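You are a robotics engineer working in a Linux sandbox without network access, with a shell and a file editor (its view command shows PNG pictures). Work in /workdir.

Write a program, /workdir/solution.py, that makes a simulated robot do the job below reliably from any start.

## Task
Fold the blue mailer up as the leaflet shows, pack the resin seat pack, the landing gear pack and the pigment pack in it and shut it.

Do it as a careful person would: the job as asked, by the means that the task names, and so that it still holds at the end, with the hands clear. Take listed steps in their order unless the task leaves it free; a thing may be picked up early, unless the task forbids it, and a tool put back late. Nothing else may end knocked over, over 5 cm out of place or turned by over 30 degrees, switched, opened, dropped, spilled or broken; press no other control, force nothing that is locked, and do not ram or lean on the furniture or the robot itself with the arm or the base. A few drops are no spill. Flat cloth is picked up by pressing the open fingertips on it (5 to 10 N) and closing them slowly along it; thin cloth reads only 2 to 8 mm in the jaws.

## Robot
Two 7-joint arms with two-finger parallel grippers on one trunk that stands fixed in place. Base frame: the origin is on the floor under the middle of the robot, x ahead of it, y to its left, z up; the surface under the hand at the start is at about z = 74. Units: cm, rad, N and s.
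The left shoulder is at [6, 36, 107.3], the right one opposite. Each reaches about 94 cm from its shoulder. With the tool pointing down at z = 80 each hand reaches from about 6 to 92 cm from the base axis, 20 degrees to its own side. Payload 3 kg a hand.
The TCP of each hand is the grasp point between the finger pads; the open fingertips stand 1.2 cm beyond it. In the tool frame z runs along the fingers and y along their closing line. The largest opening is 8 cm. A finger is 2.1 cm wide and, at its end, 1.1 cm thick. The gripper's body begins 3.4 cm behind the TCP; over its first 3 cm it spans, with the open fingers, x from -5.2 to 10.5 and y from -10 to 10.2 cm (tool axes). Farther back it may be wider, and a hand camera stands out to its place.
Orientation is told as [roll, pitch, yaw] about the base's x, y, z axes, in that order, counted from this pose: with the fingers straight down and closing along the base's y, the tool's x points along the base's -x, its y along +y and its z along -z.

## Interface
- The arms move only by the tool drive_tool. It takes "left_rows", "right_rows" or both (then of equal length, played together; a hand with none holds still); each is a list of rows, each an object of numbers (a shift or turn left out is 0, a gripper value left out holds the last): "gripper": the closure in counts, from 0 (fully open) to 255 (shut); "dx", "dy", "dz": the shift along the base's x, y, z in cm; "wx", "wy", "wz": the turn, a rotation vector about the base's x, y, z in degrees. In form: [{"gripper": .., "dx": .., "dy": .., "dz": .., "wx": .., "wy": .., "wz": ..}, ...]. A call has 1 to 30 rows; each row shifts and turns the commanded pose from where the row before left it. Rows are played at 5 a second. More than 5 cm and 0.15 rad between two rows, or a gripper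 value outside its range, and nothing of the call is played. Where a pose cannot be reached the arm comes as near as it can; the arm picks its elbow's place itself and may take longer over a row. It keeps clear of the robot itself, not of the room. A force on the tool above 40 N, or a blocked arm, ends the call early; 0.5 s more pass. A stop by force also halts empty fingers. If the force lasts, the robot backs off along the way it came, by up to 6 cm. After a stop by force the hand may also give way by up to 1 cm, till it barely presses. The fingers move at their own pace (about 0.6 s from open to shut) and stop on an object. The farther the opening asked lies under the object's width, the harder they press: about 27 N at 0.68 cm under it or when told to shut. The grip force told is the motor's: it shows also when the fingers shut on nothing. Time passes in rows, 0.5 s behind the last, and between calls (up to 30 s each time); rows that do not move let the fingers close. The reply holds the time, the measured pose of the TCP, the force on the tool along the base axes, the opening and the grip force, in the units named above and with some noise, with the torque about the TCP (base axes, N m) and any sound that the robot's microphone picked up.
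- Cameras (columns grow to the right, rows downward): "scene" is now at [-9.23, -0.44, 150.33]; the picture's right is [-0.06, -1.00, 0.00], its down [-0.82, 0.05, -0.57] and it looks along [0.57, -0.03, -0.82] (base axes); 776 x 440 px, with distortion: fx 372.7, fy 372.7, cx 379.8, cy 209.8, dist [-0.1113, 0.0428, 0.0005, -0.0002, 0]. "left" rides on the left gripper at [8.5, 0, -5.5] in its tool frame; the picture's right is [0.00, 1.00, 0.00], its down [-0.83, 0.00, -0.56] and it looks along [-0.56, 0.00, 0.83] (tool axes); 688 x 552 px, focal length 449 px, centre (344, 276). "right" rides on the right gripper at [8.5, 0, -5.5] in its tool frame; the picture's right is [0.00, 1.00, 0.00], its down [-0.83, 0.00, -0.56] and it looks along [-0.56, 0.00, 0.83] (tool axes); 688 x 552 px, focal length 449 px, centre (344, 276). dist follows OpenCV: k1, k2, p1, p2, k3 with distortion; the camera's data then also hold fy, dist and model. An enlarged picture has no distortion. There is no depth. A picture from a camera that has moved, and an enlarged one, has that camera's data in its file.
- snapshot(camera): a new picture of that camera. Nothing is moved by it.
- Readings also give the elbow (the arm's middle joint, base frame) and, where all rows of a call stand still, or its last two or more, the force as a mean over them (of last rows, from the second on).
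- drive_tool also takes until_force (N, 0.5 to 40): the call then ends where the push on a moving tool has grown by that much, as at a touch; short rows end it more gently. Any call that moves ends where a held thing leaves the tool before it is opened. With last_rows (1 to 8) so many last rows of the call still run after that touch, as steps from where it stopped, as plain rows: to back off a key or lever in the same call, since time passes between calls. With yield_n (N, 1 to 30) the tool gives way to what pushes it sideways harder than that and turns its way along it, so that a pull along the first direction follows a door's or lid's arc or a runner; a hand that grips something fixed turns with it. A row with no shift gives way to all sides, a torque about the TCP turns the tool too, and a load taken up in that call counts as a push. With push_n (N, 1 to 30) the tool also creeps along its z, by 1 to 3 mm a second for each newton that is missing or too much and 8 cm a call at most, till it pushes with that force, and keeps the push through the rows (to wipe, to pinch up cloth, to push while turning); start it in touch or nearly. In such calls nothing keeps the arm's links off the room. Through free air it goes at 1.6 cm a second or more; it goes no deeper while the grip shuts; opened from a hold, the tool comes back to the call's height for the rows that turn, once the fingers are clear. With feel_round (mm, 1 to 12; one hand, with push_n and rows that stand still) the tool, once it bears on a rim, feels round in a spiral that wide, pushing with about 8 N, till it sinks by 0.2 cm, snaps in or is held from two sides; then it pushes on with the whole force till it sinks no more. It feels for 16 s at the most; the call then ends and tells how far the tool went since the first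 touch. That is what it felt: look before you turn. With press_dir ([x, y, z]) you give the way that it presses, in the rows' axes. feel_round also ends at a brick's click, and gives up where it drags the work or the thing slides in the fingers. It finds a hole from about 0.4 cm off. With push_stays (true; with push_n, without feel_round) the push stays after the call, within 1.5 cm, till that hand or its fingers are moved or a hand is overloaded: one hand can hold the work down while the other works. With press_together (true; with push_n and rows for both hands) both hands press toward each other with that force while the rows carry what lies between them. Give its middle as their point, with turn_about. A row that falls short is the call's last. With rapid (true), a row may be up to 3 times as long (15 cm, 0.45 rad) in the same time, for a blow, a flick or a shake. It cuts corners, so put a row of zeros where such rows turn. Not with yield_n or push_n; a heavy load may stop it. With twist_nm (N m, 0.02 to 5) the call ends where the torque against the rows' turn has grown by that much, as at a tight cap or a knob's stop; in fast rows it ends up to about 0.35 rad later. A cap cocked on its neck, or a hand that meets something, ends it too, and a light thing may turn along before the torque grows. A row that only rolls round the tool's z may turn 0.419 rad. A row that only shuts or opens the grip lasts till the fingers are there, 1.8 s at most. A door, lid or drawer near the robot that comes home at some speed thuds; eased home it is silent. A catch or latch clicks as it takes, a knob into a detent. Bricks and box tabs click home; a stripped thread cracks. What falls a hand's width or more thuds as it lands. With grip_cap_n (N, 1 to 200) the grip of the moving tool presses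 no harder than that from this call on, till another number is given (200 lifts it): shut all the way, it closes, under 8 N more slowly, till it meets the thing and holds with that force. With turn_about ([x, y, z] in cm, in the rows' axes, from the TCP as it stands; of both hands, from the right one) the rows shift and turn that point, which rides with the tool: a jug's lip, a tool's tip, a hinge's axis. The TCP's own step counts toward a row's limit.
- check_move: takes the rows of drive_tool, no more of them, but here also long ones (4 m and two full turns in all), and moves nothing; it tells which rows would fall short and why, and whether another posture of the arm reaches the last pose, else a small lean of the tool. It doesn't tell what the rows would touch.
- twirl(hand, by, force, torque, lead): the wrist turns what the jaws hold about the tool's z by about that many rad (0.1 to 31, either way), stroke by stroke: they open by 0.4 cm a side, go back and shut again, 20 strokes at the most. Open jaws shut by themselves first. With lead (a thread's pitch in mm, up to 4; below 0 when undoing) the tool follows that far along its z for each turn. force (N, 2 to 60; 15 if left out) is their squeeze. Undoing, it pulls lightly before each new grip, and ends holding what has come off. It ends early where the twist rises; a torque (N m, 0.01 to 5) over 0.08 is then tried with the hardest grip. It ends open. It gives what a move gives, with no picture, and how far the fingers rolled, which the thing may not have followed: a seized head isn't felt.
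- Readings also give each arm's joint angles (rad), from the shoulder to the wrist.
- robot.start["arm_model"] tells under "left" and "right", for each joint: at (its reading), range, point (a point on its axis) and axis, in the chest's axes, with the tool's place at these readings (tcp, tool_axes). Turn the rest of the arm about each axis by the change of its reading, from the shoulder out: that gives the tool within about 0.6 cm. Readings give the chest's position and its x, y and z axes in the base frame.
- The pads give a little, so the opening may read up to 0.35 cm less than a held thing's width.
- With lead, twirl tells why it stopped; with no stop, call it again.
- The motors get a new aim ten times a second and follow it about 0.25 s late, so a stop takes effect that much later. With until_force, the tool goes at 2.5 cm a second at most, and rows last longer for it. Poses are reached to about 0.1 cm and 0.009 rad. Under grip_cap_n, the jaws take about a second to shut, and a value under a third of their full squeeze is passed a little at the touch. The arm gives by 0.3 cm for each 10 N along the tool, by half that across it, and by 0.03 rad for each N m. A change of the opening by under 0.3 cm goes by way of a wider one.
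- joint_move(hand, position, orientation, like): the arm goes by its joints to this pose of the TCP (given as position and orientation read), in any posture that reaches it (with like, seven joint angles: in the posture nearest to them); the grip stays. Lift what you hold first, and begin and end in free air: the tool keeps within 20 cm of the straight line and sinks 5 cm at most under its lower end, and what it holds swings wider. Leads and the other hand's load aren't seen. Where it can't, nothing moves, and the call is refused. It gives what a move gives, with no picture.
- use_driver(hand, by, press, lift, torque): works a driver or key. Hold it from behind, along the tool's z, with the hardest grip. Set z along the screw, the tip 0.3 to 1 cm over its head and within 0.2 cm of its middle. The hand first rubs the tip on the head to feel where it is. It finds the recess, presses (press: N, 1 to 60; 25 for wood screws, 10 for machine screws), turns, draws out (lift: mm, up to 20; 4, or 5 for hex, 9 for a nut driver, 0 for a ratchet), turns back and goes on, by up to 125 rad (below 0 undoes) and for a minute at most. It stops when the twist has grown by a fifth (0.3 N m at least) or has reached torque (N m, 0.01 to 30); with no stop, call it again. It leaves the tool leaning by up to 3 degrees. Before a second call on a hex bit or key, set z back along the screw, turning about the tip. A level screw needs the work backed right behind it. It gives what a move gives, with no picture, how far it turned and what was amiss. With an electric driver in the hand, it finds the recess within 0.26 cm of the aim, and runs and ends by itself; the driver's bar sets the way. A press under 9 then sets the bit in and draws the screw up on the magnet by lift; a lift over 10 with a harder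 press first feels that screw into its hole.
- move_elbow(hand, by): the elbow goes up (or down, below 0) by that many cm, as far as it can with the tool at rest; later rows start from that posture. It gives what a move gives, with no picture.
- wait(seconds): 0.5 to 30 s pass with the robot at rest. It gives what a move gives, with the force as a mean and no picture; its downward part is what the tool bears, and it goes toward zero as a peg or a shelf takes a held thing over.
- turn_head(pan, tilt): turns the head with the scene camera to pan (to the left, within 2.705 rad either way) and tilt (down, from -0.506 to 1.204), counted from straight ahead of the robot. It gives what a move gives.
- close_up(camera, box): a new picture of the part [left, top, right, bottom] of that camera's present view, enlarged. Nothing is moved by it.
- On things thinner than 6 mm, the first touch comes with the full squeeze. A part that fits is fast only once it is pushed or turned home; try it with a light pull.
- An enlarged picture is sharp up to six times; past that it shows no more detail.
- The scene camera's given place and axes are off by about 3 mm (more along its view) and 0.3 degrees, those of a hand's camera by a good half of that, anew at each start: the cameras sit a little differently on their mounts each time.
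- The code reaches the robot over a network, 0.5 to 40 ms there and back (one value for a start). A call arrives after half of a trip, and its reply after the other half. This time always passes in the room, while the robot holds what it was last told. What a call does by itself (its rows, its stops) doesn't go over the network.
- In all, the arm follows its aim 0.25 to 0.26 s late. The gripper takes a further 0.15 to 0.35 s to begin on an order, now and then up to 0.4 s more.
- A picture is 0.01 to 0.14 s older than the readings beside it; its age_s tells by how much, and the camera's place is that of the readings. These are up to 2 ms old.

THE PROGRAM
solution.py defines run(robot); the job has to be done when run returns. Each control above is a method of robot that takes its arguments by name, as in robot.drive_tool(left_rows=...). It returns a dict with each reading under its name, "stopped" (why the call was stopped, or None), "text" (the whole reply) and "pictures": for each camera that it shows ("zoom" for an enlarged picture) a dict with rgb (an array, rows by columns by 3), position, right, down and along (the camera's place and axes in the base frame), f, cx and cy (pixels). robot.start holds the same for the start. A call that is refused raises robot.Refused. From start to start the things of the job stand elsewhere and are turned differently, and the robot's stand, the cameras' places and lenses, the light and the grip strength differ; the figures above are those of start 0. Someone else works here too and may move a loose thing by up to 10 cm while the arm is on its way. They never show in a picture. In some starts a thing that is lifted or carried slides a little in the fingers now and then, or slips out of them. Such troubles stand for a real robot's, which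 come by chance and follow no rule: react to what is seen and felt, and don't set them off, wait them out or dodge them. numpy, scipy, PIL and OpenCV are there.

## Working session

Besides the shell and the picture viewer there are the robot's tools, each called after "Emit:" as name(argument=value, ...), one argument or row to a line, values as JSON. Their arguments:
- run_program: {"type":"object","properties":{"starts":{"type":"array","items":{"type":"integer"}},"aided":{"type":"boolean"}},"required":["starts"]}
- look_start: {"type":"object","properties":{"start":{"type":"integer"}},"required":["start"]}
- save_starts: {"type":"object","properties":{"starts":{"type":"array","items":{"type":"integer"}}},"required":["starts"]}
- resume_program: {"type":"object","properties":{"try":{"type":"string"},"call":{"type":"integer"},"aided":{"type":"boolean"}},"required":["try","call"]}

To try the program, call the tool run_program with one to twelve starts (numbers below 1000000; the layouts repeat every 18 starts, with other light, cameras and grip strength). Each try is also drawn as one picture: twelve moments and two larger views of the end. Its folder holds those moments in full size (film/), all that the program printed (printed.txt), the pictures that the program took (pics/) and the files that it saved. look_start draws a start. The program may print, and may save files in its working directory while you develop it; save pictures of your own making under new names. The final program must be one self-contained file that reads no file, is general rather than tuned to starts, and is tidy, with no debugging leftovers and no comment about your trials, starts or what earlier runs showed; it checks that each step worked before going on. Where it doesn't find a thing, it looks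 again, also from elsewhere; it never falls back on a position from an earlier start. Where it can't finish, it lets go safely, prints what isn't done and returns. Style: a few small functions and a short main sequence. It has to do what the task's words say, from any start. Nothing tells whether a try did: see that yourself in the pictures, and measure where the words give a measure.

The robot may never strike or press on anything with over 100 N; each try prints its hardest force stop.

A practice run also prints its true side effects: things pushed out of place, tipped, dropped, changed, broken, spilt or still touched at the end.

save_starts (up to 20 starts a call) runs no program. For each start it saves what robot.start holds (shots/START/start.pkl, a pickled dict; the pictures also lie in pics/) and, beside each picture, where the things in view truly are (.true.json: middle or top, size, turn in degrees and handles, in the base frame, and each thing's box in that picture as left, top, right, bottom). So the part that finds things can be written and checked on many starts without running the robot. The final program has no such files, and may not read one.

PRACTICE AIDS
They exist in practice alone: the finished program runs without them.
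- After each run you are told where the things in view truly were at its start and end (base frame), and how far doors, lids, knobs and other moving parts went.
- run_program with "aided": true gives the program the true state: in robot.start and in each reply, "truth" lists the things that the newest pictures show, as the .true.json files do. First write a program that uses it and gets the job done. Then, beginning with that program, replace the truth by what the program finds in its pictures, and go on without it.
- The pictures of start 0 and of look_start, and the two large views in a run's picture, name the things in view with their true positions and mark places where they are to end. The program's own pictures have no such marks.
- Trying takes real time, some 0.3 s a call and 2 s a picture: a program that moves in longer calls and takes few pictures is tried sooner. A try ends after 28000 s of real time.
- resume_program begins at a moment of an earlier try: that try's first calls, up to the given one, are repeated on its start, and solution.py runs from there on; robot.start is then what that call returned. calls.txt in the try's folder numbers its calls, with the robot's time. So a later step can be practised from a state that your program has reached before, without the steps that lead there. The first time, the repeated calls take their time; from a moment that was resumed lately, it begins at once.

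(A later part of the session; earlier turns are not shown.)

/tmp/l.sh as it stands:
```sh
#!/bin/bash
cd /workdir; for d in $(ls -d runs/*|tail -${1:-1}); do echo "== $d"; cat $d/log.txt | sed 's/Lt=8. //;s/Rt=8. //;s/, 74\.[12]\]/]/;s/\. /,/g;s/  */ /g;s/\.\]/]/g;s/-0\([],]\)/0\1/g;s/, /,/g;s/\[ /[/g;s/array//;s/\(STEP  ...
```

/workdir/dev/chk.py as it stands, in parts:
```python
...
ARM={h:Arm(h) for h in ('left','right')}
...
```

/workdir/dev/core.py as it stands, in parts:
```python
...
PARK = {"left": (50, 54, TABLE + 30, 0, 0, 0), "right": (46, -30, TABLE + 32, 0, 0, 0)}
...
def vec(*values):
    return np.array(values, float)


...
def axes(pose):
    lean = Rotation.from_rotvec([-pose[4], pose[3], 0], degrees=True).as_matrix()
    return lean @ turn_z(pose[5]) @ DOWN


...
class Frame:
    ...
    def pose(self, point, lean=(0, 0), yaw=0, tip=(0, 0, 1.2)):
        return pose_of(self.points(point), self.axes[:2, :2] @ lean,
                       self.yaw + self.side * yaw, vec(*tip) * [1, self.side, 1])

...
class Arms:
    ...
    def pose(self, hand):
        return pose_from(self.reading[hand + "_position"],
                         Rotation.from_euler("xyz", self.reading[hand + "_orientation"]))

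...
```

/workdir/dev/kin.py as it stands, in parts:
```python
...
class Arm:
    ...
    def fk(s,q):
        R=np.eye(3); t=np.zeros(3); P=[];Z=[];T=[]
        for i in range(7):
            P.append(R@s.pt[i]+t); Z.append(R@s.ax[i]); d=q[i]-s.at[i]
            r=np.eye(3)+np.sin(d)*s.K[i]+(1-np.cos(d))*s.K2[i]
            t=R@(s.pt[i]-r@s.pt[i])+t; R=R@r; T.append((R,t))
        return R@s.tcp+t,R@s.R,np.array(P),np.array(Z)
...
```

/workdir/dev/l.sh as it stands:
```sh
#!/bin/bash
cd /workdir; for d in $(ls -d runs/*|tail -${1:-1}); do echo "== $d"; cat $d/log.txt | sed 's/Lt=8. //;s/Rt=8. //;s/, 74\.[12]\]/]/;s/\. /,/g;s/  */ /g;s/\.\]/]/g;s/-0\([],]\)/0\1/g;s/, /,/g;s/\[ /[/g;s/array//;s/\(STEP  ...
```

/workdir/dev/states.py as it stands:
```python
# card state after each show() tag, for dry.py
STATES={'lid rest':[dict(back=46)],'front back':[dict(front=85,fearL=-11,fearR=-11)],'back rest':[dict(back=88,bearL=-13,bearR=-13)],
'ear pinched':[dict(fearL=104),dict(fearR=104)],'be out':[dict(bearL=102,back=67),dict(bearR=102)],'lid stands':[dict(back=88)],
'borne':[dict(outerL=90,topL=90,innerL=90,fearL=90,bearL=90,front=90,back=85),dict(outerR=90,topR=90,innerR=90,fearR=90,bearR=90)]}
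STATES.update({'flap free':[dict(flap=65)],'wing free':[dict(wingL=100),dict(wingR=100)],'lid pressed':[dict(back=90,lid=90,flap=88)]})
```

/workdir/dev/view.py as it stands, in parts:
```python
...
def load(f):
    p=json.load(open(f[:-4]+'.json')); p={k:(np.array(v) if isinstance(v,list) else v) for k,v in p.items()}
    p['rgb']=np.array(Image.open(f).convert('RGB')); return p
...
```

Emit:
run_program(
  starts=[7,3,0,8],
  aided=true,
)

```text
start 7: the program ran to its end; ended at 37 s after 23 calls; force stops 1, the hardest at 40 N; side effects: none; picture: runs/087_start7/film.png
truly, at the start (base frame, cm): blue mailer middle [54.1, 9.5, 74.1], turned -32.0 degrees; resin seat pack middle [49.3, -18.5, 75.2], turned 43.0 degrees; blue mailer inside top [54.4, 9.8, 74.3], turned -32.0 degrees; landing gear pack middle [54.4, -23.5, 75.2], turned 46.0 degrees; pigment pack middle [59.6, -28.6, 75.2], turned 49.0 degrees; blue mailer left outer wall middle [43.3, 16.3, 74.1], turned to -0.0 degrees (shut 90.0, open 0.0); blue mailer left back ear middle [48.4, 22.4, 74.1], turned to 0.0 degrees (shut 90.0, open 0.0); blue mailer back wall middle [58.4, 16.3, 74.1], turned to -0.0 degrees (shut 90.0, open 0.0); blue mailer left wall top middle [40.6, 18.0, 74.1], turned to -0.0 degrees (shut 90.0, open 0.0); blue mailer left front ear middle [40.0, 9.0, 74.1], turned to -0.0 degrees (shut 90.0, open 0.0); blue mailer front wall middle [49.9, 2.7, 74.1], turned to 0.0 degrees (shut 90.0, open 0.0); blue mailer left inner wall middle [37.9, 19.7, 74.1], turned to -0.0 degrees (shut 90.0, open 0.0); blue mailer left lid wing middle [53.5, 28.8, 74.1], turned to 0.0 degrees (shut 90.0, open 0.0); blue mailer lid middle [62.6, 23.0, 74.1], turned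 to -0.0 degrees (shut 90.0, open 0.0); blue mailer right back ear middle [68.3, 10.0, 74.1], turned to 0.0 degrees (shut 90.0, open 0.0); blue mailer right outer wall middle [65.0, 2.7, 74.1], turned to -0.0 degrees (shut 90.0, open 0.0)
truly, at the end (base frame, cm): blue mailer middle [49.6, 13.4, 74.2], turned -49.0 degrees; resin seat pack middle [49.3, -18.5, 75.2], turned 43.0 degrees; blue mailer inside top [49.9, 13.7, 74.3], turned -49.0 degrees; landing gear pack middle [54.4, -23.5, 75.2], turned 46.0 degrees; pigment pack middle [59.6, -28.6, 75.2], turned 49.0 degrees; blue mailer right front ear middle [51.3, -0.6, 74.2], turned to 0.3 degrees (shut 90.0, open 0.0); blue mailer left back ear middle [47.9, 27.5, 74.2], turned to 0.0 degrees (shut 90.0, open 0.0); blue mailer left wall top middle [39.1, 25.5, 74.2], turned to -0.0 degrees (shut 90.0, open 0.0); blue mailer left outer wall middle [41.3, 23.1, 74.2], turned to 0.0 degrees (shut 90.0, open 0.0); blue mailer left inner wall middle [37.1, 27.9, 74.2], turned to -0.0 degrees (shut 90.0, open 0.0); blue mailer right wall top middle [60.0, 1.3, 74.2], turned to -0.0 degrees (shut 90.0, open 0.0); blue mailer right outer wall middle [57.9, 3.8, 74.2], turned to 0.0 degrees (shut 90.0, open 0.0); blue mailer right inner wall middle [62.1, -1.1, 74.2], turned to -0.0 degrees (shut 90.0, open 0.0); blue mailer left lid wing middle [54.6, 32.0, 74.2], turned to 0.0 degrees (shut 90.0, open 0.0); blue mailer left front ear middle [35.9, 17.2, 74.2], turned to 0.0 degrees (shut 90.0, open 0.0); blue mailer front wall middle [43.5, 8.2, 74.2], turned to -0.0 degrees (shut 90.0, open 0.0)
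truly, parts that move: blue mailer left outer wall turns from 90 (shut) to 0 (open) degrees: -0 at the start, -0 to -0 on the way, 0 at the end; blue mailer left back ear turns from 90 (shut) to 0 (open) degrees: 0 at the start, 0 to 0 on the way, 0 at the end; blue mailer back wall turns from 90 (shut) to 0 (open) degrees: -0 at the start, -0 to -0 on the way, -0 at the end; blue mailer left wall top turns from 90 (shut) to 0 (open) degrees: -0 at the start, -0 to -0 on the way, -0 at the end; blue mailer left front ear turns from 90 (shut) to 0 (open) degrees: -0 at the start, -0 to -0 on the way, 0 at the end; blue mailer front wall turns from 90 (shut) to 0 (open) degrees: 0 at the start, 0 to 0 on the way, -0 at the end; blue mailer left inner wall turns from 90 (shut) to 0 (open) degrees: -0 at the start, -0 to -0 on the way, -0 at the end; blue mailer left lid wing turns from 90 (shut) to 0 (open) degrees: 0 at the start, 0 to 0 on the way, 0 at the end
Trouble: a move was stopped: stopped in row 18 (left hand): the force on the tool passed its limit at 40 N (the readings are from after the stop); the commanded pose is now the measured one

start 3: the program ran to its end; ended at 350 s after 187 calls; force stops 0; side effects: mailer front is still touched; mailer right front ear is still touched; mailer left inner is still touched; picture: runs/087_start3/film.png
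truly, at the start (base frame, cm): blue mailer middle [40.3, 23.2, 74.1], turned -101.0 degrees; resin seat pack middle [43.9, -17.6, 75.2], turned 12.0 degrees; blue mailer inside top [40.7, 23.2, 74.3], turned -101.0 degrees; landing gear pack middle [45.8, -24.6, 75.2], turned 15.0 degrees; pigment pack middle [47.6, -31.6, 75.2], turned 18.0 degrees; blue mailer back wall middle [48.2, 21.7, 74.1], turned to -0.0 degrees (shut 90.0, open 0.0); blue mailer lid middle [55.9, 20.3, 74.1], turned to -0.0 degrees (shut 90.0, open 0.0); blue mailer left back ear middle [50.2, 33.3, 74.1], turned to 0.0 degrees (shut 90.0, open 0.0); blue mailer left outer wall middle [42.6, 35.8, 74.1], turned to -0.0 degrees (shut 90.0, open 0.0); blue mailer right back ear middle [45.9, 10.2, 74.1], turned to 0.0 degrees (shut 90.0, open 0.0); blue mailer front wall middle [32.4, 24.7, 74.1], turned to 0.0 degrees (shut 90.0, open 0.0); blue mailer left lid wing middle [58.0, 30.9, 74.1], turned to 0.0 degrees (shut 90.0, open 0.0); blue mailer right outer wall middle [37.9, 10.7, 74.1], turned to -0.0 degrees (shut 90.0, open 0.0); blue mailer left wall top middle [43.2, 39.0, 74.1], turned to -0.0 degrees (shut 90.0, open 0.0); spares tray middle [45.8, -24.6, 74.4], turned 15.0 degrees; blue mailer right lid wing middle [54.0, 9.7, 74.1], turned to 0.0 degrees (shut 90.0, open 0.0)
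truly, at the end (base frame, cm): blue mailer middle [51.2, 30.3, 74.1], turned -76.0 degrees; resin seat pack middle [43.9, -17.6, 75.2], turned 12.0 degrees; blue mailer inside top [51.6, 30.4, 74.3], turned -76.0 degrees; landing gear pack middle [45.8, -24.6, 75.2], turned 15.0 degrees; pigment pack middle [47.6, -31.6, 75.2], turned 18.0 degrees; blue mailer left wall top middle [49.0, 39.4, 80.0], turned to 80.0 degrees (shut 90.0, open 0.0); blue mailer left inner wall middle [49.7, 36.8, 78.6], turned to 40.5 degrees (shut 90.0, open 0.0); blue mailer left outer wall middle [48.9, 39.8, 77.1], turned to 90.8 degrees (shut 90.0, open 0.0); blue mailer left front ear middle [46.2, 38.3, 76.9], turned to 103.9 degrees (shut 90.0, open 0.0); blue mailer left back ear middle [52.3, 39.9, 77.2], turned to 99.8 degrees (shut 90.0, open 0.0); blue mailer right front ear middle [48.6, 17.6, 76.9], turned to -11.3 degrees (shut 90.0, open 0.0); blue mailer front wall middle [46.2, 29.1, 77.0], turned to 89.6 degrees (shut 90.0, open 0.0); blue mailer right outer wall middle [54.3, 17.9, 74.2], turned to 0.9 degrees (shut 90.0, open 0.0); blue mailer left lid wing middle [54.9, 42.3, 84.9], turned to -1.1 degrees (shut 90.0, open 0.0); blue mailer back wall middle [56.6, 31.6, 77.0], turned to 83.0 degrees (shut 90.0, open 0.0); blue mailer right wall top middle [55.1, 14.8, 74.3], turned to 1.2 degrees (shut 90.0, open 0.0)
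truly, parts that move: blue mailer back wall turns from 90 (shut) to 0 (open) degrees: -0 at the start, -1.3 to 148.1 on the way, 83 at the end; blue mailer lid turns from 90 (shut) to 0 (open) degrees: -0 at the start, -0.2 to 9 on the way, 1.4 at the end; blue mailer left back ear turns from 90 (shut) to 0 (open) degrees: 0 at the start, -27.8 to 172 on the way, 99.8 at the end; blue mailer left outer wall turns from 90 (shut) to 0 (open) degrees: -0 at the start, -0 to 90.8 on the way, 90.8 at the end; blue mailer right back ear turns from 90 (shut) to 0 (open) degrees: 0 at the start, -27.8 to 0 on the way, -12 at the end; blue mailer front wall turns from 90 (shut) to 0 (open) degrees: 0 at the start, -6.7 to 146.3 on the way, 89.6 at the end; blue mailer left lid wing turns from 90 (shut) to 0 (open) degrees: 0 at the start, -3.2 to 0 on the way, -1.1 at the end; blue mailer right outer wall turns from 90 (shut) to 0 (open) degrees: -0 at the start, -0.5 to 3.7 on the way, 0.9 at the end
Trouble: the left hand fell short of its pose [ 0.  -0.   2.5 -1.7  6.1  0. ]

start 0: the program ran to its end; ended at 128 s after 83 calls; force stops 1, the hardest at 40 N; side effects: mailer is still touched; picture: runs/087_start0/film.png
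truly, at the start (base frame, cm): blue mailer middle [44.9, 16.3, 74.1], turned -112.0 degrees; resin seat pack middle [46.3, -14.7, 75.2], turned -36.0 degrees; blue mailer inside top [45.2, 16.1, 74.3], turned -112.0 degrees; landing gear pack middle [42.4, -20.7, 75.2], turned -33.0 degrees; pigment pack middle [38.5, -26.7, 75.2], turned -30.0 degrees; blue mailer back wall middle [52.4, 13.3, 74.1], turned to -0.0 degrees (shut 90.0, open 0.0); blue mailer left outer wall middle [49.6, 28.1, 74.1], turned to -0.0 degrees (shut 90.0, open 0.0); spares tray middle [42.4, -20.7, 74.4], turned -33.0 degrees; blue mailer left back ear middle [56.6, 24.2, 74.1], turned to 0.0 degrees (shut 90.0, open 0.0); blue mailer front wall middle [37.4, 19.3, 74.1], turned to 0.0 degrees (shut 90.0, open 0.0); blue mailer left wall top middle [50.9, 31.1, 74.1], turned to -0.0 degrees (shut 90.0, open 0.0); blue mailer left front ear middle [41.9, 30.1, 74.1], turned to -0.0 degrees (shut 90.0, open 0.0); blue mailer lid middle [59.7, 10.3, 74.1], turned to -0.0 degrees (shut 90.0, open 0.0); blue mailer left inner wall middle [52.0, 34.0, 74.1], turned to -0.0 degrees (shut 90.0, open 0.0); blue mailer left lid wing middle [63.7, 20.3, 74.1], turned to 0.0 degrees (shut 90.0, open 0.0); blue mailer right outer wall middle [40.1, 4.5, 74.1], turned to -0.0 degrees (shut 90.0, open 0.0)
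truly, at the end (base frame, cm): blue mailer middle [35.9, 20.7, 74.1], turned -91.0 degrees; resin seat pack middle [46.3, -14.7, 75.2], turned -36.0 degrees; blue mailer inside top [36.3, 20.7, 74.3], turned -91.0 degrees; landing gear pack middle [42.4, -20.7, 75.2], turned -33.0 degrees; pigment pack middle [38.5, -26.7, 75.2], turned -30.0 degrees; blue mailer front wall middle [27.9, 20.9, 74.1], turned to -0.0 degrees (shut 90.0, open 0.0); blue mailer back wall middle [43.2, 20.6, 76.2], turned to 43.8 degrees (shut 90.0, open 0.0); blue mailer right front ear middle [27.8, 9.1, 74.2], turned to 1.1 degrees (shut 90.0, open 0.0); blue mailer left outer wall middle [36.1, 33.5, 74.2], turned to 0.6 degrees (shut 90.0, open 0.0); blue mailer left back ear middle [43.3, 32.4, 76.1], turned to 0.0 degrees (shut 90.0, open 0.0); blue mailer right outer wall middle [35.7, 8.0, 74.2], turned to 0.1 degrees (shut 90.0, open 0.0); blue mailer left front ear middle [28.2, 32.6, 74.2], turned to 0.1 degrees (shut 90.0, open 0.0); blue mailer left wall top middle [36.2, 36.7, 74.2], turned to 0.1 degrees (shut 90.0, open 0.0); blue mailer lid middle [48.8, 20.5, 81.6], turned to 0.5 degrees (shut 90.0, open 0.0); blue mailer right wall top middle [35.6, 4.8, 74.2], turned to 0.0 degrees (shut 90.0, open 0.0); blue mailer left lid wing middle [49.1, 31.3, 81.6], turned to -1.4 degrees (shut 90.0, open 0.0)
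truly, parts that move: blue mailer back wall turns from 90 (shut) to 0 (open) degrees: -0 at the start, -0.2 to 88 on the way, 43.8 at the end; blue mailer left outer wall turns from 90 (shut) to 0 (open) degrees: -0 at the start, -0 to 0.6 on the way, 0.6 at the end; blue mailer left back ear turns from 90 (shut) to 0 (open) degrees: 0 at the start, 0 to 0 on the way, 0 at the end; blue mailer front wall turns from 90 (shut) to 0 (open) degrees: 0 at the start, -7.8 to 0 on the way, -0 at the end; blue mailer left wall top turns from 90 (shut) to 0 (open) degrees: -0 at the start, -0 to 0.1 on the way, 0.1 at the end; blue mailer left front ear turns from 90 (shut) to 0 (open) degrees: -0 at the start, -0 to 0.1 on the way, 0.1 at the end; blue mailer lid turns from 90 (shut) to 0 (open) degrees: -0 at the start, -0 to 9.5 on the way, 0.5 at the end; blue mailer left inner wall turns from 90 (shut) to 0 (open) degrees: -0 at the start, -0 to -0 on the way, 0 at the end
Trouble: a move was stopped: stopped in row 4 (left hand): the force on the tool passed its limit at 40 N (the readings are from after the stop) (hand on the other arm); the commanded pose is now the measured one

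start 8: the program ran to its end; ended at 800 s after 465 calls; force stops 0; side effects: none; picture: runs/087_start8/film.png
truly, at the start (base frame, cm): blue mailer middle [61.4, 19.6, 74.1], turned -102.0 degrees; resin seat pack middle [60.3, -16.3, 75.2], turned 57.0 degrees; blue mailer inside top [61.8, 19.5, 74.3], turned -102.0 degrees; landing gear pack middle [66.6, -19.9, 75.2], turned 60.0 degrees; pigment pack middle [72.8, -23.6, 75.2], turned 63.0 degrees; blue mailer front wall middle [53.5, 21.3, 74.1], turned to 0.0 degrees (shut 90.0, open 0.0); blue mailer right front ear middle [51.2, 9.8, 74.1], turned to -0.0 degrees (shut 90.0, open 0.0); blue mailer right outer wall middle [58.7, 7.2, 74.1], turned to -0.0 degrees (shut 90.0, open 0.0); blue mailer left front ear middle [56.1, 32.8, 74.1], turned to -0.0 degrees (shut 90.0, open 0.0); blue mailer back wall middle [69.3, 17.9, 74.1], turned to -0.0 degrees (shut 90.0, open 0.0); blue mailer right wall top middle [58.0, 4.0, 74.1], turned to -0.0 degrees (shut 90.0, open 0.0); blue mailer left outer wall middle [64.1, 32.1, 74.1], turned to -0.0 degrees (shut 90.0, open 0.0); blue mailer right back ear middle [66.6, 6.5, 74.1], turned to 0.0 degrees (shut 90.0, open 0.0); blue mailer right inner wall middle [57.3, 0.9, 74.1], turned to -0.0 degrees (shut 90.0, open 0.0); blue mailer left wall top middle [64.8, 35.2, 74.1], turned to -0.0 degrees (shut 90.0, open 0.0); blue mailer left back ear middle [71.6, 29.4, 74.1], turned to 0.0 degrees (shut 90.0, open 0.0)
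truly, at the end (base frame, cm): blue mailer middle [57.1, 30.1, 74.1], turned -96.0 degrees; resin seat pack middle [58.1, 35.1, 75.1], turned -6.0 degrees; landing gear pack middle [56.9, 25.2, 75.1], turned -6.0 degrees; pigment pack middle [57.0, 30.1, 75.1], turned -6.0 degrees; blue mailer left wall top middle [58.1, 39.6, 80.0], turned to 83.0 degrees (shut 90.0, open 0.0); blue mailer left outer wall middle [58.1, 39.9, 77.1], turned to 89.5 degrees (shut 90.0, open 0.0); blue mailer left inner wall middle [58.1, 39.2, 77.2], turned to 96.2 degrees (shut 90.0, open 0.0); blue mailer left front ear middle [54.9, 39.9, 77.2], turned to 89.5 degrees (shut 90.0, open 0.0); blue mailer left lid wing middle [58.1, 38.6, 77.6], turned to 93.6 degrees (shut 90.0, open 0.0); blue mailer lid middle [57.2, 30.1, 79.7], turned to 91.3 degrees (shut 90.0, open 0.0); blue mailer back wall middle [62.2, 29.6, 77.1], turned to 91.3 degrees (shut 90.0, open 0.0); blue mailer tuck flap middle [52.3, 30.6, 76.9], turned to 88.0 degrees (shut 90.0, open 0.0); blue mailer front wall middle [51.7, 30.7, 77.0], turned to 82.7 degrees (shut 90.0, open 0.0); blue mailer right lid wing middle [56.4, 21.6, 77.6], turned to 94.2 degrees (shut 90.0, open 0.0); blue mailer right wall top middle [56.2, 20.6, 80.0], turned to 80.4 degrees (shut 90.0, open 0.0); blue mailer right inner wall middle [56.2, 21.0, 77.2], turned to 98.8 degrees (shut 90.0, open 0.0)
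truly, parts that move: blue mailer front wall turns from 90 (shut) to 0 (open) degrees: 0 at the start, -8.8 to 143.8 on the way, 82.7 at the end; blue mailer right front ear turns from 90 (shut) to 0 (open) degrees: -0 at the start, -20.6 to 172 on the way, 89.5 at the end; blue mailer right outer wall turns from 90 (shut) to 0 (open) degrees: -0 at the start, -0.6 to 90.4 on the way, 89.6 at the end; blue mailer left front ear turns from 90 (shut) to 0 (open) degrees: -0 at the start, -20.6 to 172 on the way, 89.5 at the end; blue mailer back wall turns from 90 (shut) to 0 (open) degrees: -0 at the start, -0.2 to 146.1 on the way, 91.3 at the end; blue mailer right wall top turns from 90 (shut) to 0 (open) degrees: -0 at the start, -0.5 to 87.7 on the way, 80.4 at the end; blue mailer left outer wall turns from 90 (shut) to 0 (open) degrees: -0 at the start, -0 to 90.4 on the way, 89.5 at the end; blue mailer right back ear turns from 90 (shut) to 0 (open) degrees: 0 at the start, -23.4 to 161.4 on the way, 89.5 at the end
Trouble: the lid did not stay shut
```

```bash
cd /workdir; /tmp/l.sh 4 | awk '/^==/{n=0} {a[++k]=$0} END{for(i=1;i<=k;i++) print a[i]}' > /tmp/all.txt; grep -n "==" /tmp/all.txt; for s in 0 3 7 8; do echo "== $s"; awk -v s="start$s" '/^==/{p=index($0,s)>0} p' /tmp/all.txt | tail -14; done
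```

```text
1:== runs/087_start0
28:== runs/087_start3
85:== runs/087_start7
96:== runs/087_start8
== 0
44 find 0 [35.74 20.54 0.26] 0.99 ('err',([0.04,-0.06,0.26]))
54 held | F=-2 | [35.7,20.7] -90.0 0 FR [-3,-8,24] w 0.00 6.67
56 rocked | F=-8 | [35.6,20.8,75.2] -90.0 9 FR [0,3,6] w 0.00 6.63
58 under | F=-8 Lw=-3 | [35.5,20.6,75.2] -91.0 9 FL [2,2,0] FR [-2,0,7] w 0.00 6.64
60 down | B=9 F=-2 lid=7 | [35.7,20.6] -91.0 0 FR [-3,-8,23] w 0.00 6.64
63 lid up | B=88 F=-2 lid=9 | [35.8,20.6] -91.0 0 FL [0,1,2] FR [-3,-7,22] w 0.00 6.63
65 lid rest | B=46 F=-2 | [35.8,20.6] -91.0 0 FR [-2,-6,21] w 0.00 6.63
72 find 0 [35.72 20.44 -0.98] 0.98 ('err',([0.02,-0.06,0.02]))
72 lid angle 44
72 STEP fold the front wall 
73 find 0 [35.73 20.45 -0.98] 0.98 ('err',([0.03,-0.05,0.02]))
81 held | B=45 | [35.7,20.5] -91.0 0 FL [0,2,30] FR [-7,-2,-10] w 0.00 7.98
82 TROUBLE a move was stopped: stopped in row 4 (left hand): the force on the tool passed its limit at 40 N (the readings are from after the stop) (hand on the other arm)
83 trouble | B=44 | [35.9,20.8] -91.0 0 FL [1,2,7] w 1.06 7.98
== 3
136 be170 | B=61 F=83 Lbe=172 | [51.2,30.3] -76.0 0 FL [-2,0,1] FR [-5,-3,24] w 1.02 6.36
142 be out | Lbe=103 | [51.2,30.3] -76.0 0 FR [-4,-3,25] w 7.98 6.36
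143 STEP form the left side 
148 find 0 [51.28 30.25 13.87] 0.97 ('err',([0.08,0.05,-0.13]))
157 ear150 | B=70 F=86 Lbe=102 Lfe=150 | [51.3,30.3] -76.0 0 FR [0,-1,13] w 4.97 0.24
161 ear pinched | B=70 F=85 Lbe=102 Lfe=172 | [51.1,30.3] -76.0 0 FL [4,2,0] FR [-3,0,12] w 0.67 0.24
167 lid pushed | B=91 F=85 flap=8 lid=7 | [51.1,30.3] -75.0 1 FL [3,2,-1] FR [-3,-3,12] w 0.00 0.24
169 lid stands | B=88 F=85 Lfe=102 | [51.3,30.3] -76.0 0 FR [-1,-2,11] w 0.00 0.24
172 lifted | B=87 F=81 Ro=3 | [51.0,30.1,76.7] -76.0 10 FR [-1,-2,0] w 0.00 0.24
175 down | B=86 F=86 Lfe=102 Li=5 Lo=10 Lt=6 | [51.1,30.3] -76.0 0 FR [-2,-3,10] w 0.00 0.24
179 side87 | F=86 Lbe=102 Lfe=102 Li=6 Lo=83 Lt=7 | [51.2,30.3] -76.0 0 FR [-2,-3,13] w 0.00 0.24
183 turned | F=86 Lbe=102 Lfe=102 Li=6 Lo=85 Lt=6 | [51.2,30.3] -76.0 0 FR [0,1,10] w 0.00 0.25
186 TROUBLE the left hand fell short of its pose [0,0,2.5 -1.7 6.1 0,]
187 trouble | B=83 F=90 Lbe=100 Lfe=104 Li=40 Lo=91 | [51.2,30.3] -76.0 0 FL [0,0,4] FR [-1,0,13] w 4.37 0.25
== 7
== runs/087_start7
0 STEP find the mailer 
6 find 22 [53.5 9.38 57.92] 0.98 ('err',([-0.6 ,-0.12,-0.08]))
13 find 0 [53.5 9.42 57.95] 0.98 ('err',([-0.6 ,-0.08,-0.05]))
13 cal [0.29 -0.07 -0.44 0.08 -0.04 0.03 -0.14 0.4 -0.35 0.03 -0.09 0.29] ('err',([0.01,0,,-0.3 ])) ['0.98','0.99','0.98']
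13 edge 29.5
13 STEP raise the lid 
14 find 0 [54.11 9.48 57.7 ] 0.99 ('err',([0.01,-0.02,-0.3 ]))
19 tips down | | [54.1,9.5] -32.0 0 FR [-1,0,2] w 0.01 0.00
20 TROUBLE a move was stopped: stopped in row 18 (left hand): the force on the tool passed its limit at 40 N (the readings are from after the stop); the commanded pose is
23 trouble | | [49.6,13.4] -49.0 0 FR [-2,-2,5] w 0.02 0.00
== 8
423 behind wing | B=86 F=90 Li=96 Lw=94 | [58.2,29.8] -96.0 0 FL [-1,-2,10] w 0.87 0.01
427 wing 90 | F=90 Li=96 Lw=95 Ri=99 Rw=89 flap=65 lid=2 | [58.2,29.8,74.3] -97.0 1 FL [-1,0,10] FR [2,-3,1] w 0.88 0.01
432 wing 135 | F=90 Li=96 Lw=94 Ri=99 Rw=136 flap=65 lid=-2 | [58.3,29.9] -96.0 0 FL [1,0,11] w 0.86 4.21
437 wing free | B=85 F=90 Li=96 Lw=94 Rw=94 | [58.3,30.0] -96.0 0 FL [-1,0,10] w 0.86 5.04
440 STEP shut the lid 
445 find 0 [58.32 30.21 -6.16] 0.80 ('err',([0.02,0.21,-0.16]))
447 over corner | B=85 F=90 Li=96 Lw=94 Rw=94 flap=65 | [58.3,30.0] -96.0 0 w 4.38 5.04
450 lid 72 | B=91 F=90 Li=96 Lw=94 Rw=94 flap=113 lid=65 | [58.2,29.9] -96.0 0 FL [1,1,5] w 4.49 5.04
453 lid 87 | B=91 F=83 Li=96 Lw=94 Rw=94 flap=94 lid=83 | [57.1,30.1] -96.0 0 FL [-1,-2,4] w 6.03 5.04
459 lid pressed | B=91 F=83 Li=96 Lw=94 Rw=94 flap=88 lid=91 | [57.1,30.1] -96.0 0 FL [0,0,8] w 6.03 5.04
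462 lifted | B=91 F=83 Li=96 Lw=94 Rw=94 flap=88 lid=91 | [57.1,30.1] -96.0 0 w 6.06 5.04
464 shut? [1.37 -0.73 -2.7 ]
464 TROUBLE the lid did not stay shut
465 trouble | B=91 F=83 Li=96 Lw=94 Ri=99 Rw=94 flap=88 lid=91 | [57.1,30.1] -96.0 0 w 8.00 5.04
```

View /workdir/runs/087_start7/film.png

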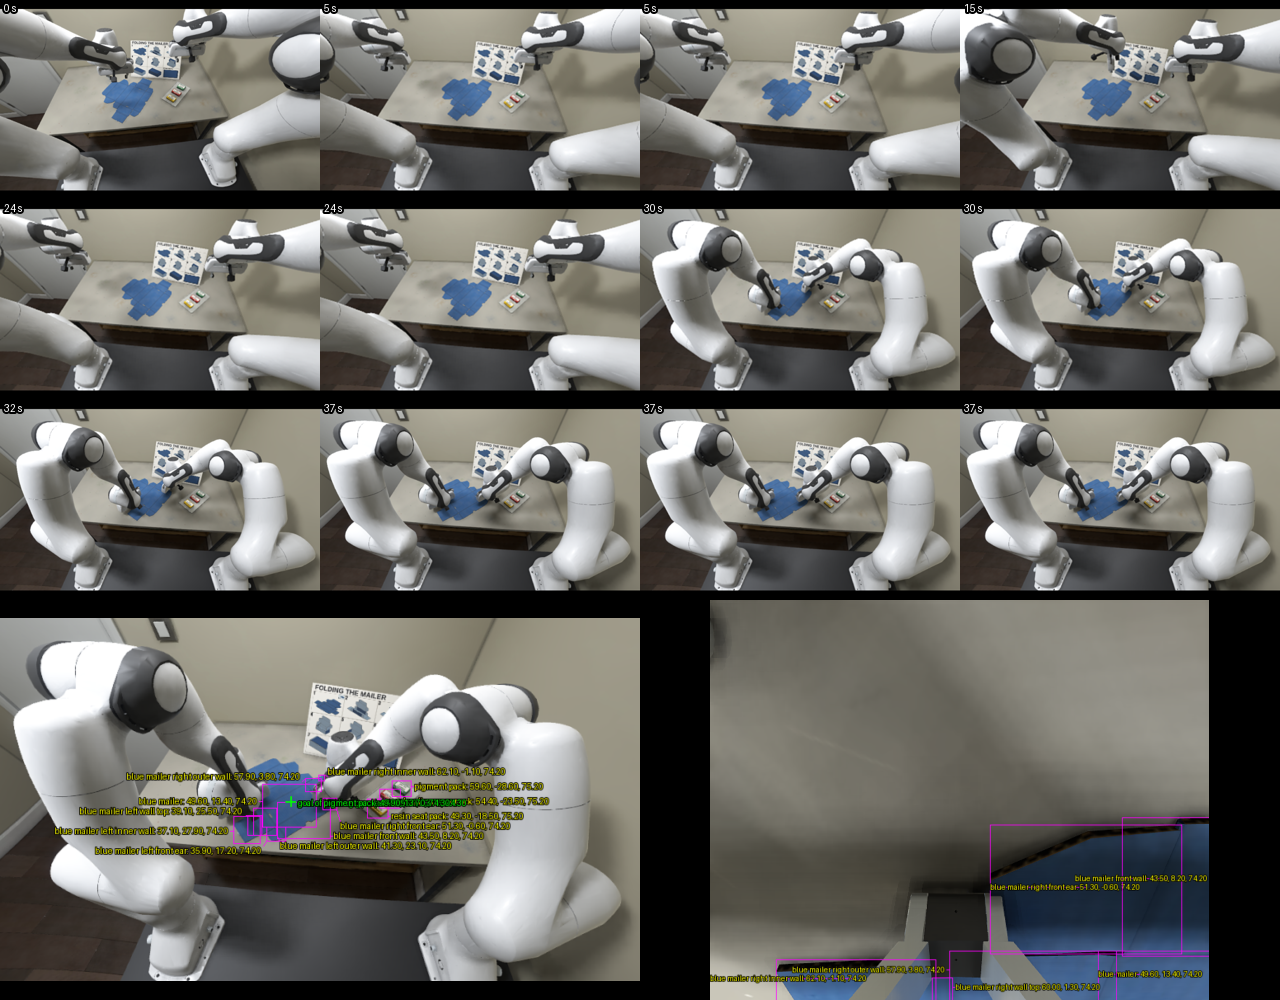

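```bash
cd /workdir; ls runs/087_start7; for s in 7 0 3; do echo == $s; tail -5 runs/087_start$s/calls.txt | cut -c1-700; done; grep -n "edge" runs/087_start*/log.txt; cat dev/chk.py
```

```text
calls.txt
film
film.png
log.txt
pics
printed.txt
solution.py
== 7
19 32.5 s snapshot
20 36.6 s drive_tool
21 36.6 s snapshot
22 36.7 s snapshot
23 36.7 s snapshot
== 0
79 125.7 s drive_tool
80 127.0 s drive_tool
81 127.0 s snapshot
82 128.2 s drive_tool
83 128.2 s snapshot
== 3
183 343.9 s snapshot
184 344.7 s drive_tool
185 346.2 s drive_tool
186 349.8 s drive_tool
187 349.8 s snapshot
runs/087_start0/log.txt:5:13 edge 29.7
runs/087_start3/log.txt:5:13 edge 29.6
runs/087_start7/log.txt:5:13 edge 29.5
runs/087_start8/log.txt:5:13 edge 49.6
from geo import *
import core
from core import Frame, axes, vec
B=Frame(0,0,0)
def H(pose,w): return (pose[:3]-[0,0,74],axes(pose),w)
def rep(tag,ang,hands,skips=((),()),n=2):
    cl=cloud(ang); hs=[H(*h) for h in hands]
    print(tag,' | '.join(worst(clear(*h,cl,sk),n) for h,sk in zip(hs,skips)),'| hh',worst(hh(*hs),2) if len(hs)>1 else '')
def pic(items,views=((200,30),(270,0)),size=300,scale=7):
    from PIL import Image
    Image.fromarray(np.vstack([np.hstack([draw(a,[H(*h) for h in hs],az,el,size,scale) for a,hs in items]) for az,el in views])).save('/workdir/pics/s.png')
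from kin import Arm
ARM={h:Arm(h) for h in ('left','right')}
def solve(h,pose,q=None):
    a=ARM[h]; q=a.at if q is None else q
    p0,R0,_,_=a.fk(q)
    from scipy.spatial.transform import Rotation as Rot
    return a.ik(pose[:3],axes(pose),q,60,0.02)
def balls(h,q):
    a=ARM[h]; p,R,P,Z=a.fk(q)
    W=P[5]+Z[5]*np.linalg.lstsq(np.c_[Z[5],-Z[4]],P[4]-P[5],rcond=None)[0][0]
    f=Z[4]*np.sign(Z[4]@(W-P[3])); s=Z[5]*SG*(1 if h=="left" else -1)
    out=[]
    def cap(a,b,r1,r2):
        n=int(np.linalg.norm(b-a)/2)+2; out.extend(np.c_[np.linspace(a,b,n),np.linspace(r1,r2,n)])
    cap(W-s*.5,W+s*8,5.8,6.3); cap(W+s*8.5-f*2,W+s*6-f*15,5.4,3.8); cap(W+s*6-f*15,W-f*24,3.2,6); cap(W-f*24,W-f*38,6,6.5)
    cap(p-R[:,2]*16,p-R[:,2]*25,4.8,4.8); cap(p-R[:,2]*21,W,4.8,4.8)
    return np.array(out)
def armgap(hl,hr,ql=None,qr=None):
    (pl,wl),(pr,wr)=hl,hr
    ql,el=solve('left',pl,ql); qr,er=solve('right',pr,qr)
    bl,br=balls('left',ql),balls('right',qr)
    d={'arm-arm':(np.linalg.norm(bl[:,None,:3]-br[None,:,:3],axis=2)-bl[:,3,None]-br[None,:,3]).min()}
    for n,b,(po,w) in (('Larm-Rhand',bl,hr),('Rarm-Lhand',br,hl)):
        P=np.vstack([pa.pts for k,pa in parts(w).items() if k!='link6'])@axes(po).T+po[:3]
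        d[n]=(np.linalg.norm(b[:,None,:3]-P[None],axis=2)-b[:,3,None]).min()
    k=min(d,key=d.get); return d[k],k,ql,qr,max(el,er)
_p,_R,_P,_Z=ARM['left'].fk(ARM['left'].at); SG=-np.sign(_Z[5][1])
def world(pose,edge,y,yaw=0):
    f=Frame(edge,y,yaw); return vec(*f.points(pose[:3]-[0,0,74]),*(f.axes[:2,:2]@pose[3:5]),pose[5]+yaw)
def gaps(hl,hr,places=((36,18),(46,16),(56,16),(56,26))):
    out=[]
    for pl in places:
        g=armgap((world(hl[0],*pl),hl[1]),(world(hr[0],*pl),hr[1])); out.append('%5.1f%s%s'%(g[0],g[1][0],'!' if g[4]>.3 else ' '))
    return ' '.join(out)
def armpic(cases,place=(46,16),views=((180,35),(270,0)),size=330,scale=4.2):
    from PIL import Image
    rows=[]
    for az,el in views:
        row=[]
        for ang,hl,hr in cases:
            g=armgap((world(hl[0],*place),hl[1]),(world(hr[0],*place),hr[1])); c=A(-5,0,20)
            im=draw(ang,[H(*hl),H(*hr)],az,el,size,scale,c)
            f=-A(np.cos(np.radians(az))*np.cos(np.radians(el)),np.sin(np.radians(az))*np.cos(np.radians(el)),np.sin(np.radians(el))); r=unit(np.cross(f,[0,0,1])); d=np.cross(f,r)
            for h,q,col in (('left',g[2],(220,60,0)),('right',g[3],(0,140,0))):
                for b in balls(h,q):
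                    v=b[:3]-A(*place,74)-c; cv2.circle(im,(int(v@r*scale+size/2),int(v@d*scale+size/2)),int(b[3]*scale),col,1)
            cv2.putText(im,'%.1f %s'%g[:2],(4,12),0,.4,(0,0,0)); row.append(im)
        rows.append(np.hstack(row))
    Image.fromarray(np.vstack(rows)).save('/workdir/pics/s.png')
def track(h,poses,q=None):
    """follow poses continuously; worst margin"""
    a=ARM[h]; q=a.at if q is None else q; cur=core.pose_of(a.tcp,tip=(0,0,0)); out=[]
    for p in poses:
        for s in np.linspace(0,1,9)[1:]:
            x=cur+(p-cur)*s; q,e=a.ik(x[:3],axes(x),q,12,0.02)
        cur=p; m=a.margin(q); out.append('%s%.2f(j%d,q6 %.1f)'%('!%.0f '%e if e>.3 else '',m.min(),m.argmin()+1,q[5]))
    return ' '.join(out)
```

```bash
cd /workdir; cat dev/kin.py; (ALL=1 python3 dev/dry.py 3 | grep -E "arm|hh" > /tmp/d3 &  ALL=1 python3 dev/dry.py 13 | grep -E "arm|hh" > /tmp/d13; wait); cat /tmp/d3 /tmp/d13; python3 - <<'E'
import pickle,numpy as np
np.set_printoptions(precision=2,suppress=True,linewidth=200)
for n in range(18):
    S=pickle.load(open('/workdir/shots/%d/start.pkl'%n,'rb')); print(n,np.array(S['left_joint angles']),np.array(S['right_joint angles']),np.array(S['left_position']).round(),np.array(S['right_position']).round(), S['chest position'])
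E
```

```text
import numpy as np, pickle
from scipy.spatial.transform import Rotation as Rot
_S=pickle.load(open('/workdir/shots/0/start.pkl','rb'))
def skew(a): return np.array([[0,-a[2],a[1]],[a[2],0,-a[0]],[-a[1],a[0],0]])
class Arm:
    def __init__(s,hand,start=_S):
        m=start['arm_model'][hand]; o=np.array(start['chest position'])
        s.at=np.array(m['at']); s.lo,s.hi=np.array(m['range']).T
        s.pt=np.array(m['point'])+o; ax=np.array(m['axis']); s.ax=ax/np.linalg.norm(ax,axis=1)[:,None]
        s.tcp=np.array(m['tcp'])+o; s.R=np.array(m['tool_axes']).T
        s.K=[skew(a) for a in s.ax]; s.K2=[k@k for k in s.K]; s.hand=hand
    def fk(s,q):
        R=np.eye(3); t=np.zeros(3); P=[];Z=[];T=[]
        for i in range(7):
            P.append(R@s.pt[i]+t); Z.append(R@s.ax[i]); d=q[i]-s.at[i]
            r=np.eye(3)+np.sin(d)*s.K[i]+(1-np.cos(d))*s.K2[i]
            t=R@(s.pt[i]-r@s.pt[i])+t; R=R@r; T.append((R,t))
        return R@s.tcp+t,R@s.R,np.array(P),np.array(Z)
    def ik(s,p,R,q,iters=60,center=0.15):
        q=np.array(q,float); mid=(s.lo+s.hi)/2; half=(s.hi-s.lo)/2
        for it in range(iters):
            p0,R0,P,Z=s.fk(q)
            e=np.r_[(p-p0)/20,Rot.from_matrix(R@R0.T).as_rotvec()]
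            J=np.vstack([np.cross(Z,p0-P).T/20,Z.T])
            n=np.linalg.norm(e); e=e*min(1,.4/max(n,1e-9))
            Ji=J.T@np.linalg.inv(J@J.T+1e-3*np.eye(6))
            u=(q-mid)/half
            dq=Ji@e+(np.eye(7)-Ji@J)@(-center*u**5*(it<iters-8))
            q=np.clip(q+dq,s.lo,s.hi)
        p0,R0,_,_=s.fk(q)
        return q,np.linalg.norm(p-p0)+20*np.linalg.norm(Rot.from_matrix(R@R0.T).as_rotvec())
    def margin(s,q): return np.minimum(q-s.lo,s.hi-q)
    def best(s,p,R,n=6):
        rng=np.random.default_rng(0); out=[]
        for k in range(n):
            q,e=s.ik(p,R,s.at+(k>0)*rng.normal(0,1,7)*[.5,.3,.6,.2,1,.5,1.5])
            out.append((e if e>.3 else -s.margin(q).min(),q))
        return min(out,key=lambda x:x[0])
3 stand_front/fold_front_wall rtable -0.97 body@506; hh -1.33 body/body@509; arm 1.66 larm@509;
3 form_left/roll_side arm -1.37 aa@639;
3 roll_side/let_go arm -0.76 aa@494;
3 turn_flap/fold_flap lcard -0.18 body/flap row 16/17@664; lsing 0.08 @668; arm 0.63 aa@668;
13 stand_front/fold_front_wall rtable -0.97 body@506; hh -1.33 body/body@509; arm 1.65 larm@509; rsing 0.17 @509;
13 form_left/roll_side arm -1.52 aa@639;
13 roll_side/let_go arm -0.91 aa@494;
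13 turn_flap/fold_flap lcard -0.18 body/flap row 16/17@664; lsing 0.07 @668; arm 0.56 aa@668;
0 [ 0.25 -0.23  0.13  2.46  0.04  0.91  0.35] [ 0.13 -0.17  0.1   2.41  0.02  0.9   0.21] [ 48.  19. 102.] [ 52. -25. 102.] [0.0, -0.0, 107.27]
1 [-0.13 -0.36  0.8   2.32  0.29  1.1   0.5 ] [ 0.03 -0.17  0.07  2.24  0.01  1.06  0.1 ] [ 41.   5. 108.] [ 55. -31. 108.] [-0.01, 0.02, 107.3]
2 [ 0.07  0.04 -0.02  2.18  0.    0.92  0.05] [ 0.11  0.01  0.08  2.13 -0.    1.    0.19] [ 60.  33. 101.] [ 59. -26. 104.] [0.01, 0.01, 107.3]
3 [ 0.15 -0.34  0.14  2.55  0.06  0.92  0.26] [ 0.09 -0.27  0.08  2.39  0.02  1.02  0.15] [ 46.  24. 102.] [ 51. -28. 106.] [-0.0, -0.01, 107.29]
4 [ 0.08  0.05 -0.02  2.06  0.    1.03  0.06] [ 0.13 -0.09  0.09  2.27  0.01  0.96  0.22] [ 62.  33. 105.] [ 55. -25. 104.] [-0.01, -0.02, 107.32]
5 [ 0.17 -0.19  0.12  2.48  0.03  0.85  0.26] [ 0.13  0.08  0.08  2.17 -0.01  0.89  0.21] [ 49.  23. 100.] [ 59. -25. 100.] [-0.01, -0.02, 107.29]
6 [ 0.27  0.01  0.09  2.32 -0.    0.81  0.36] [ 0.09 -0.28  0.09  2.37  0.03  1.04  0.16] [54. 18. 98.] [ 51. -28. 107.] [-0.0, 0.0, 107.3]
7 [ 0.34 -0.06  0.09  2.37  0.01  0.84  0.43] [ 0.14 -0.19  0.09  2.3   0.02  1.03  0.22] [51. 15. 99.] [ 53. -25. 107.] [0.02, 0.01, 107.29]
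8 [0.23 0.   0.11 2.32 0.   0.82 0.34] [ 0.21 -0.04  0.1   2.09  0.01  1.09  0.31] [54. 19. 98.] [ 57. -19. 108.] [0.01, -0.0, 107.3]
9 [ 0.18  0.1   0.08  2.01 -0.01  1.02  0.26] [ 0.02 -0.18  0.07  2.36  0.02  0.96  0.08] [ 61.  21. 104.] [ 53. -32. 104.] [0.01, -0.01, 107.3]
10 [ 0.21  0.14  0.12  2.04 -0.02  0.96  0.33] [ 0.15 -0.33  0.14  2.48  0.06  0.98  0.25] [ 61.  18. 101.] [ 47. -23. 105.] [-0.0, -0.01, 107.3]
11 [ 0.41 -0.06  0.08  2.2   0.01  1.    0.49] [ 0.06 -0.26  0.08  2.38  0.02  1.02  0.13] [ 52.  12. 105.] [ 51. -29. 106.] [0.01, -0.0, 107.3]
12 [ 0.36  0.1   0.11  2.2  -0.02  0.84  0.48] [ 0.02 -0.14  0.06  2.31  0.01  0.97  0.07] [54. 11. 98.] [ 55. -32. 104.] [-0.01, -0.01, 107.32]
13 [ 0.2  -0.2   0.11  2.41  0.03  0.92  0.29] [ 0.17 -0.14  0.11  2.5   0.02  0.78  0.26] [ 50.  22. 103.] [ 50. -24.  98.] [0.01, 0.01, 107.29]
14 [ 0.32  0.04  0.09  2.05 -0.01  1.05  0.41] [ 0.16 -0.35  0.12  2.56  0.05  0.93  0.24] [ 57.  14. 106.] [ 46. -24. 103.] [0.01, -0.0, 107.32]
15 [ 0.36 -0.08  0.09  2.36  0.01  0.87  0.45] [ 0.17 -0.2   0.12  2.51  0.03  0.83  0.26] [ 50.  15. 100.] [ 49. -23.  99.] [-0.01, -0.02, 107.31]
16 [ 0.14 -0.13  0.12  2.19  0.02  1.08  0.25] [ 0.08 -0.04  0.02  2.33  0.    0.85  0.1 ] [ 55.  23. 108.] [ 56. -31.  99.] [-0.01, -0.0, 107.31]
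17 [ 0.27  0.01  0.09  2.25 -0.    0.89  0.36] [ 0.24 -0.16  0.11  2.52  0.02  0.78  0.33] [ 55.  18. 100.] [ 48. -21.  98.] [0.01, -0.0, 107.31]
```

```bash
cd /workdir; cat /tmp/r.sh; cat > /tmp/a.py <<'E'
import sys; sys.path.insert(0,'/workdir/dev')
from chk import *
from scipy.optimize import least_squares
from scipy.spatial.transform import Rotation as Rot
np.set_printoptions(precision=2,suppress=True,linewidth=200)
def post(h,pose,ey,q0):
    a=ARM[h]
    def f(q):
        p,R,P,Z=a.fk(q); return np.r_[p-pose[:3],20*Rot.from_matrix(R@axes(pose).T).as_rotvec(),P[3][1]-ey]
    r=least_squares(f,q0,bounds=(a.lo,a.hi)); return r.x,r.cost,a.fk(r.x)[2][3]
for h,eys in (('left',(26,32,38,44,50,56,62)),('right',(-44,-40,-36,-30,-24,-18))):
    for ey in eys:
        s=np.sign(ey-(38 if h=='left' else -36))*(1 if h=='left' else -1)
        print(h,ey,*post(h,vec(*core.PARK[h]),ey,ARM[h].at+s*np.array([-.6,.4,.6,0,0,0,0])))
E
/tmp/r.sh /tmp/a.py
```

```text
#!/bin/bash
cd /workdir/dev; PYTHONPATH=$PYTHONPATH:/workdir/dev python3 "$@"
left 26 [-1.59 -0.43  1.13  2.34  0.45  1.05 -0.73] 3.353707513605053e-29 [ 13.6   26.   137.41]
left 32 [-1.17 -0.25  0.76  2.35  0.2   0.98 -0.55] 4.632648436799696e-28 [ 10.49  32.   139.37]
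left 38 [-0.18 -0.18 -0.2   2.36 -0.04  0.96 -0.35] 5.146936392666895e-28 [  7.88  38.   139.81]
left 44 [ 0.57 -0.3  -0.92  2.35 -0.28  1.   -0.17] 7.157805611276537e-21 [  5.72  44.   138.93]
left 50 [-2.28  0.49  1.97  2.33 -0.51  1.07  0.  ] 5.714748857504042e-28 [  4.02  50.   136.71]
left 56 [-2.12  0.71  1.88  2.31 -0.73  1.2   0.16] 1.0572998279475592e-27 [  2.91  56.   132.9 ]
left 62 [-2.    0.98  1.86  2.28 -0.94  1.39  0.31] 1.4277597926132175e-27 [  2.76  62.   126.76]
right -44 [ 0.66 -0.48 -0.48  2.53 -0.25  1.06  0.35] 5.853671239641542e-28 [  1.97 -44.   138.67]
right -40 [ 0.39 -0.44 -0.23  2.54 -0.11  1.03  0.24] 2.3829864100477023e-27 [  1.1  -40.   139.31]
right -36 [ 0.09 -0.43  0.06  2.54  0.03  1.03  0.13] 2.440636025580082e-28 [  0.44 -36.   139.45]
right -30 [-0.34 -0.47  0.46  2.53  0.23  1.05 -0.04] 5.275107576260386e-27 [ -0.17 -30.   138.77]
right -24 [-0.66 -0.58  0.75  2.52  0.43  1.11 -0.2 ] 2.042641162569707e-28 [ -0.29 -24.   136.98]
right -18 [-0.9  -0.74  0.94  2.5   0.62  1.21 -0.36] 6.860322609268863e-27 [  0.19 -18.   133.89]
```

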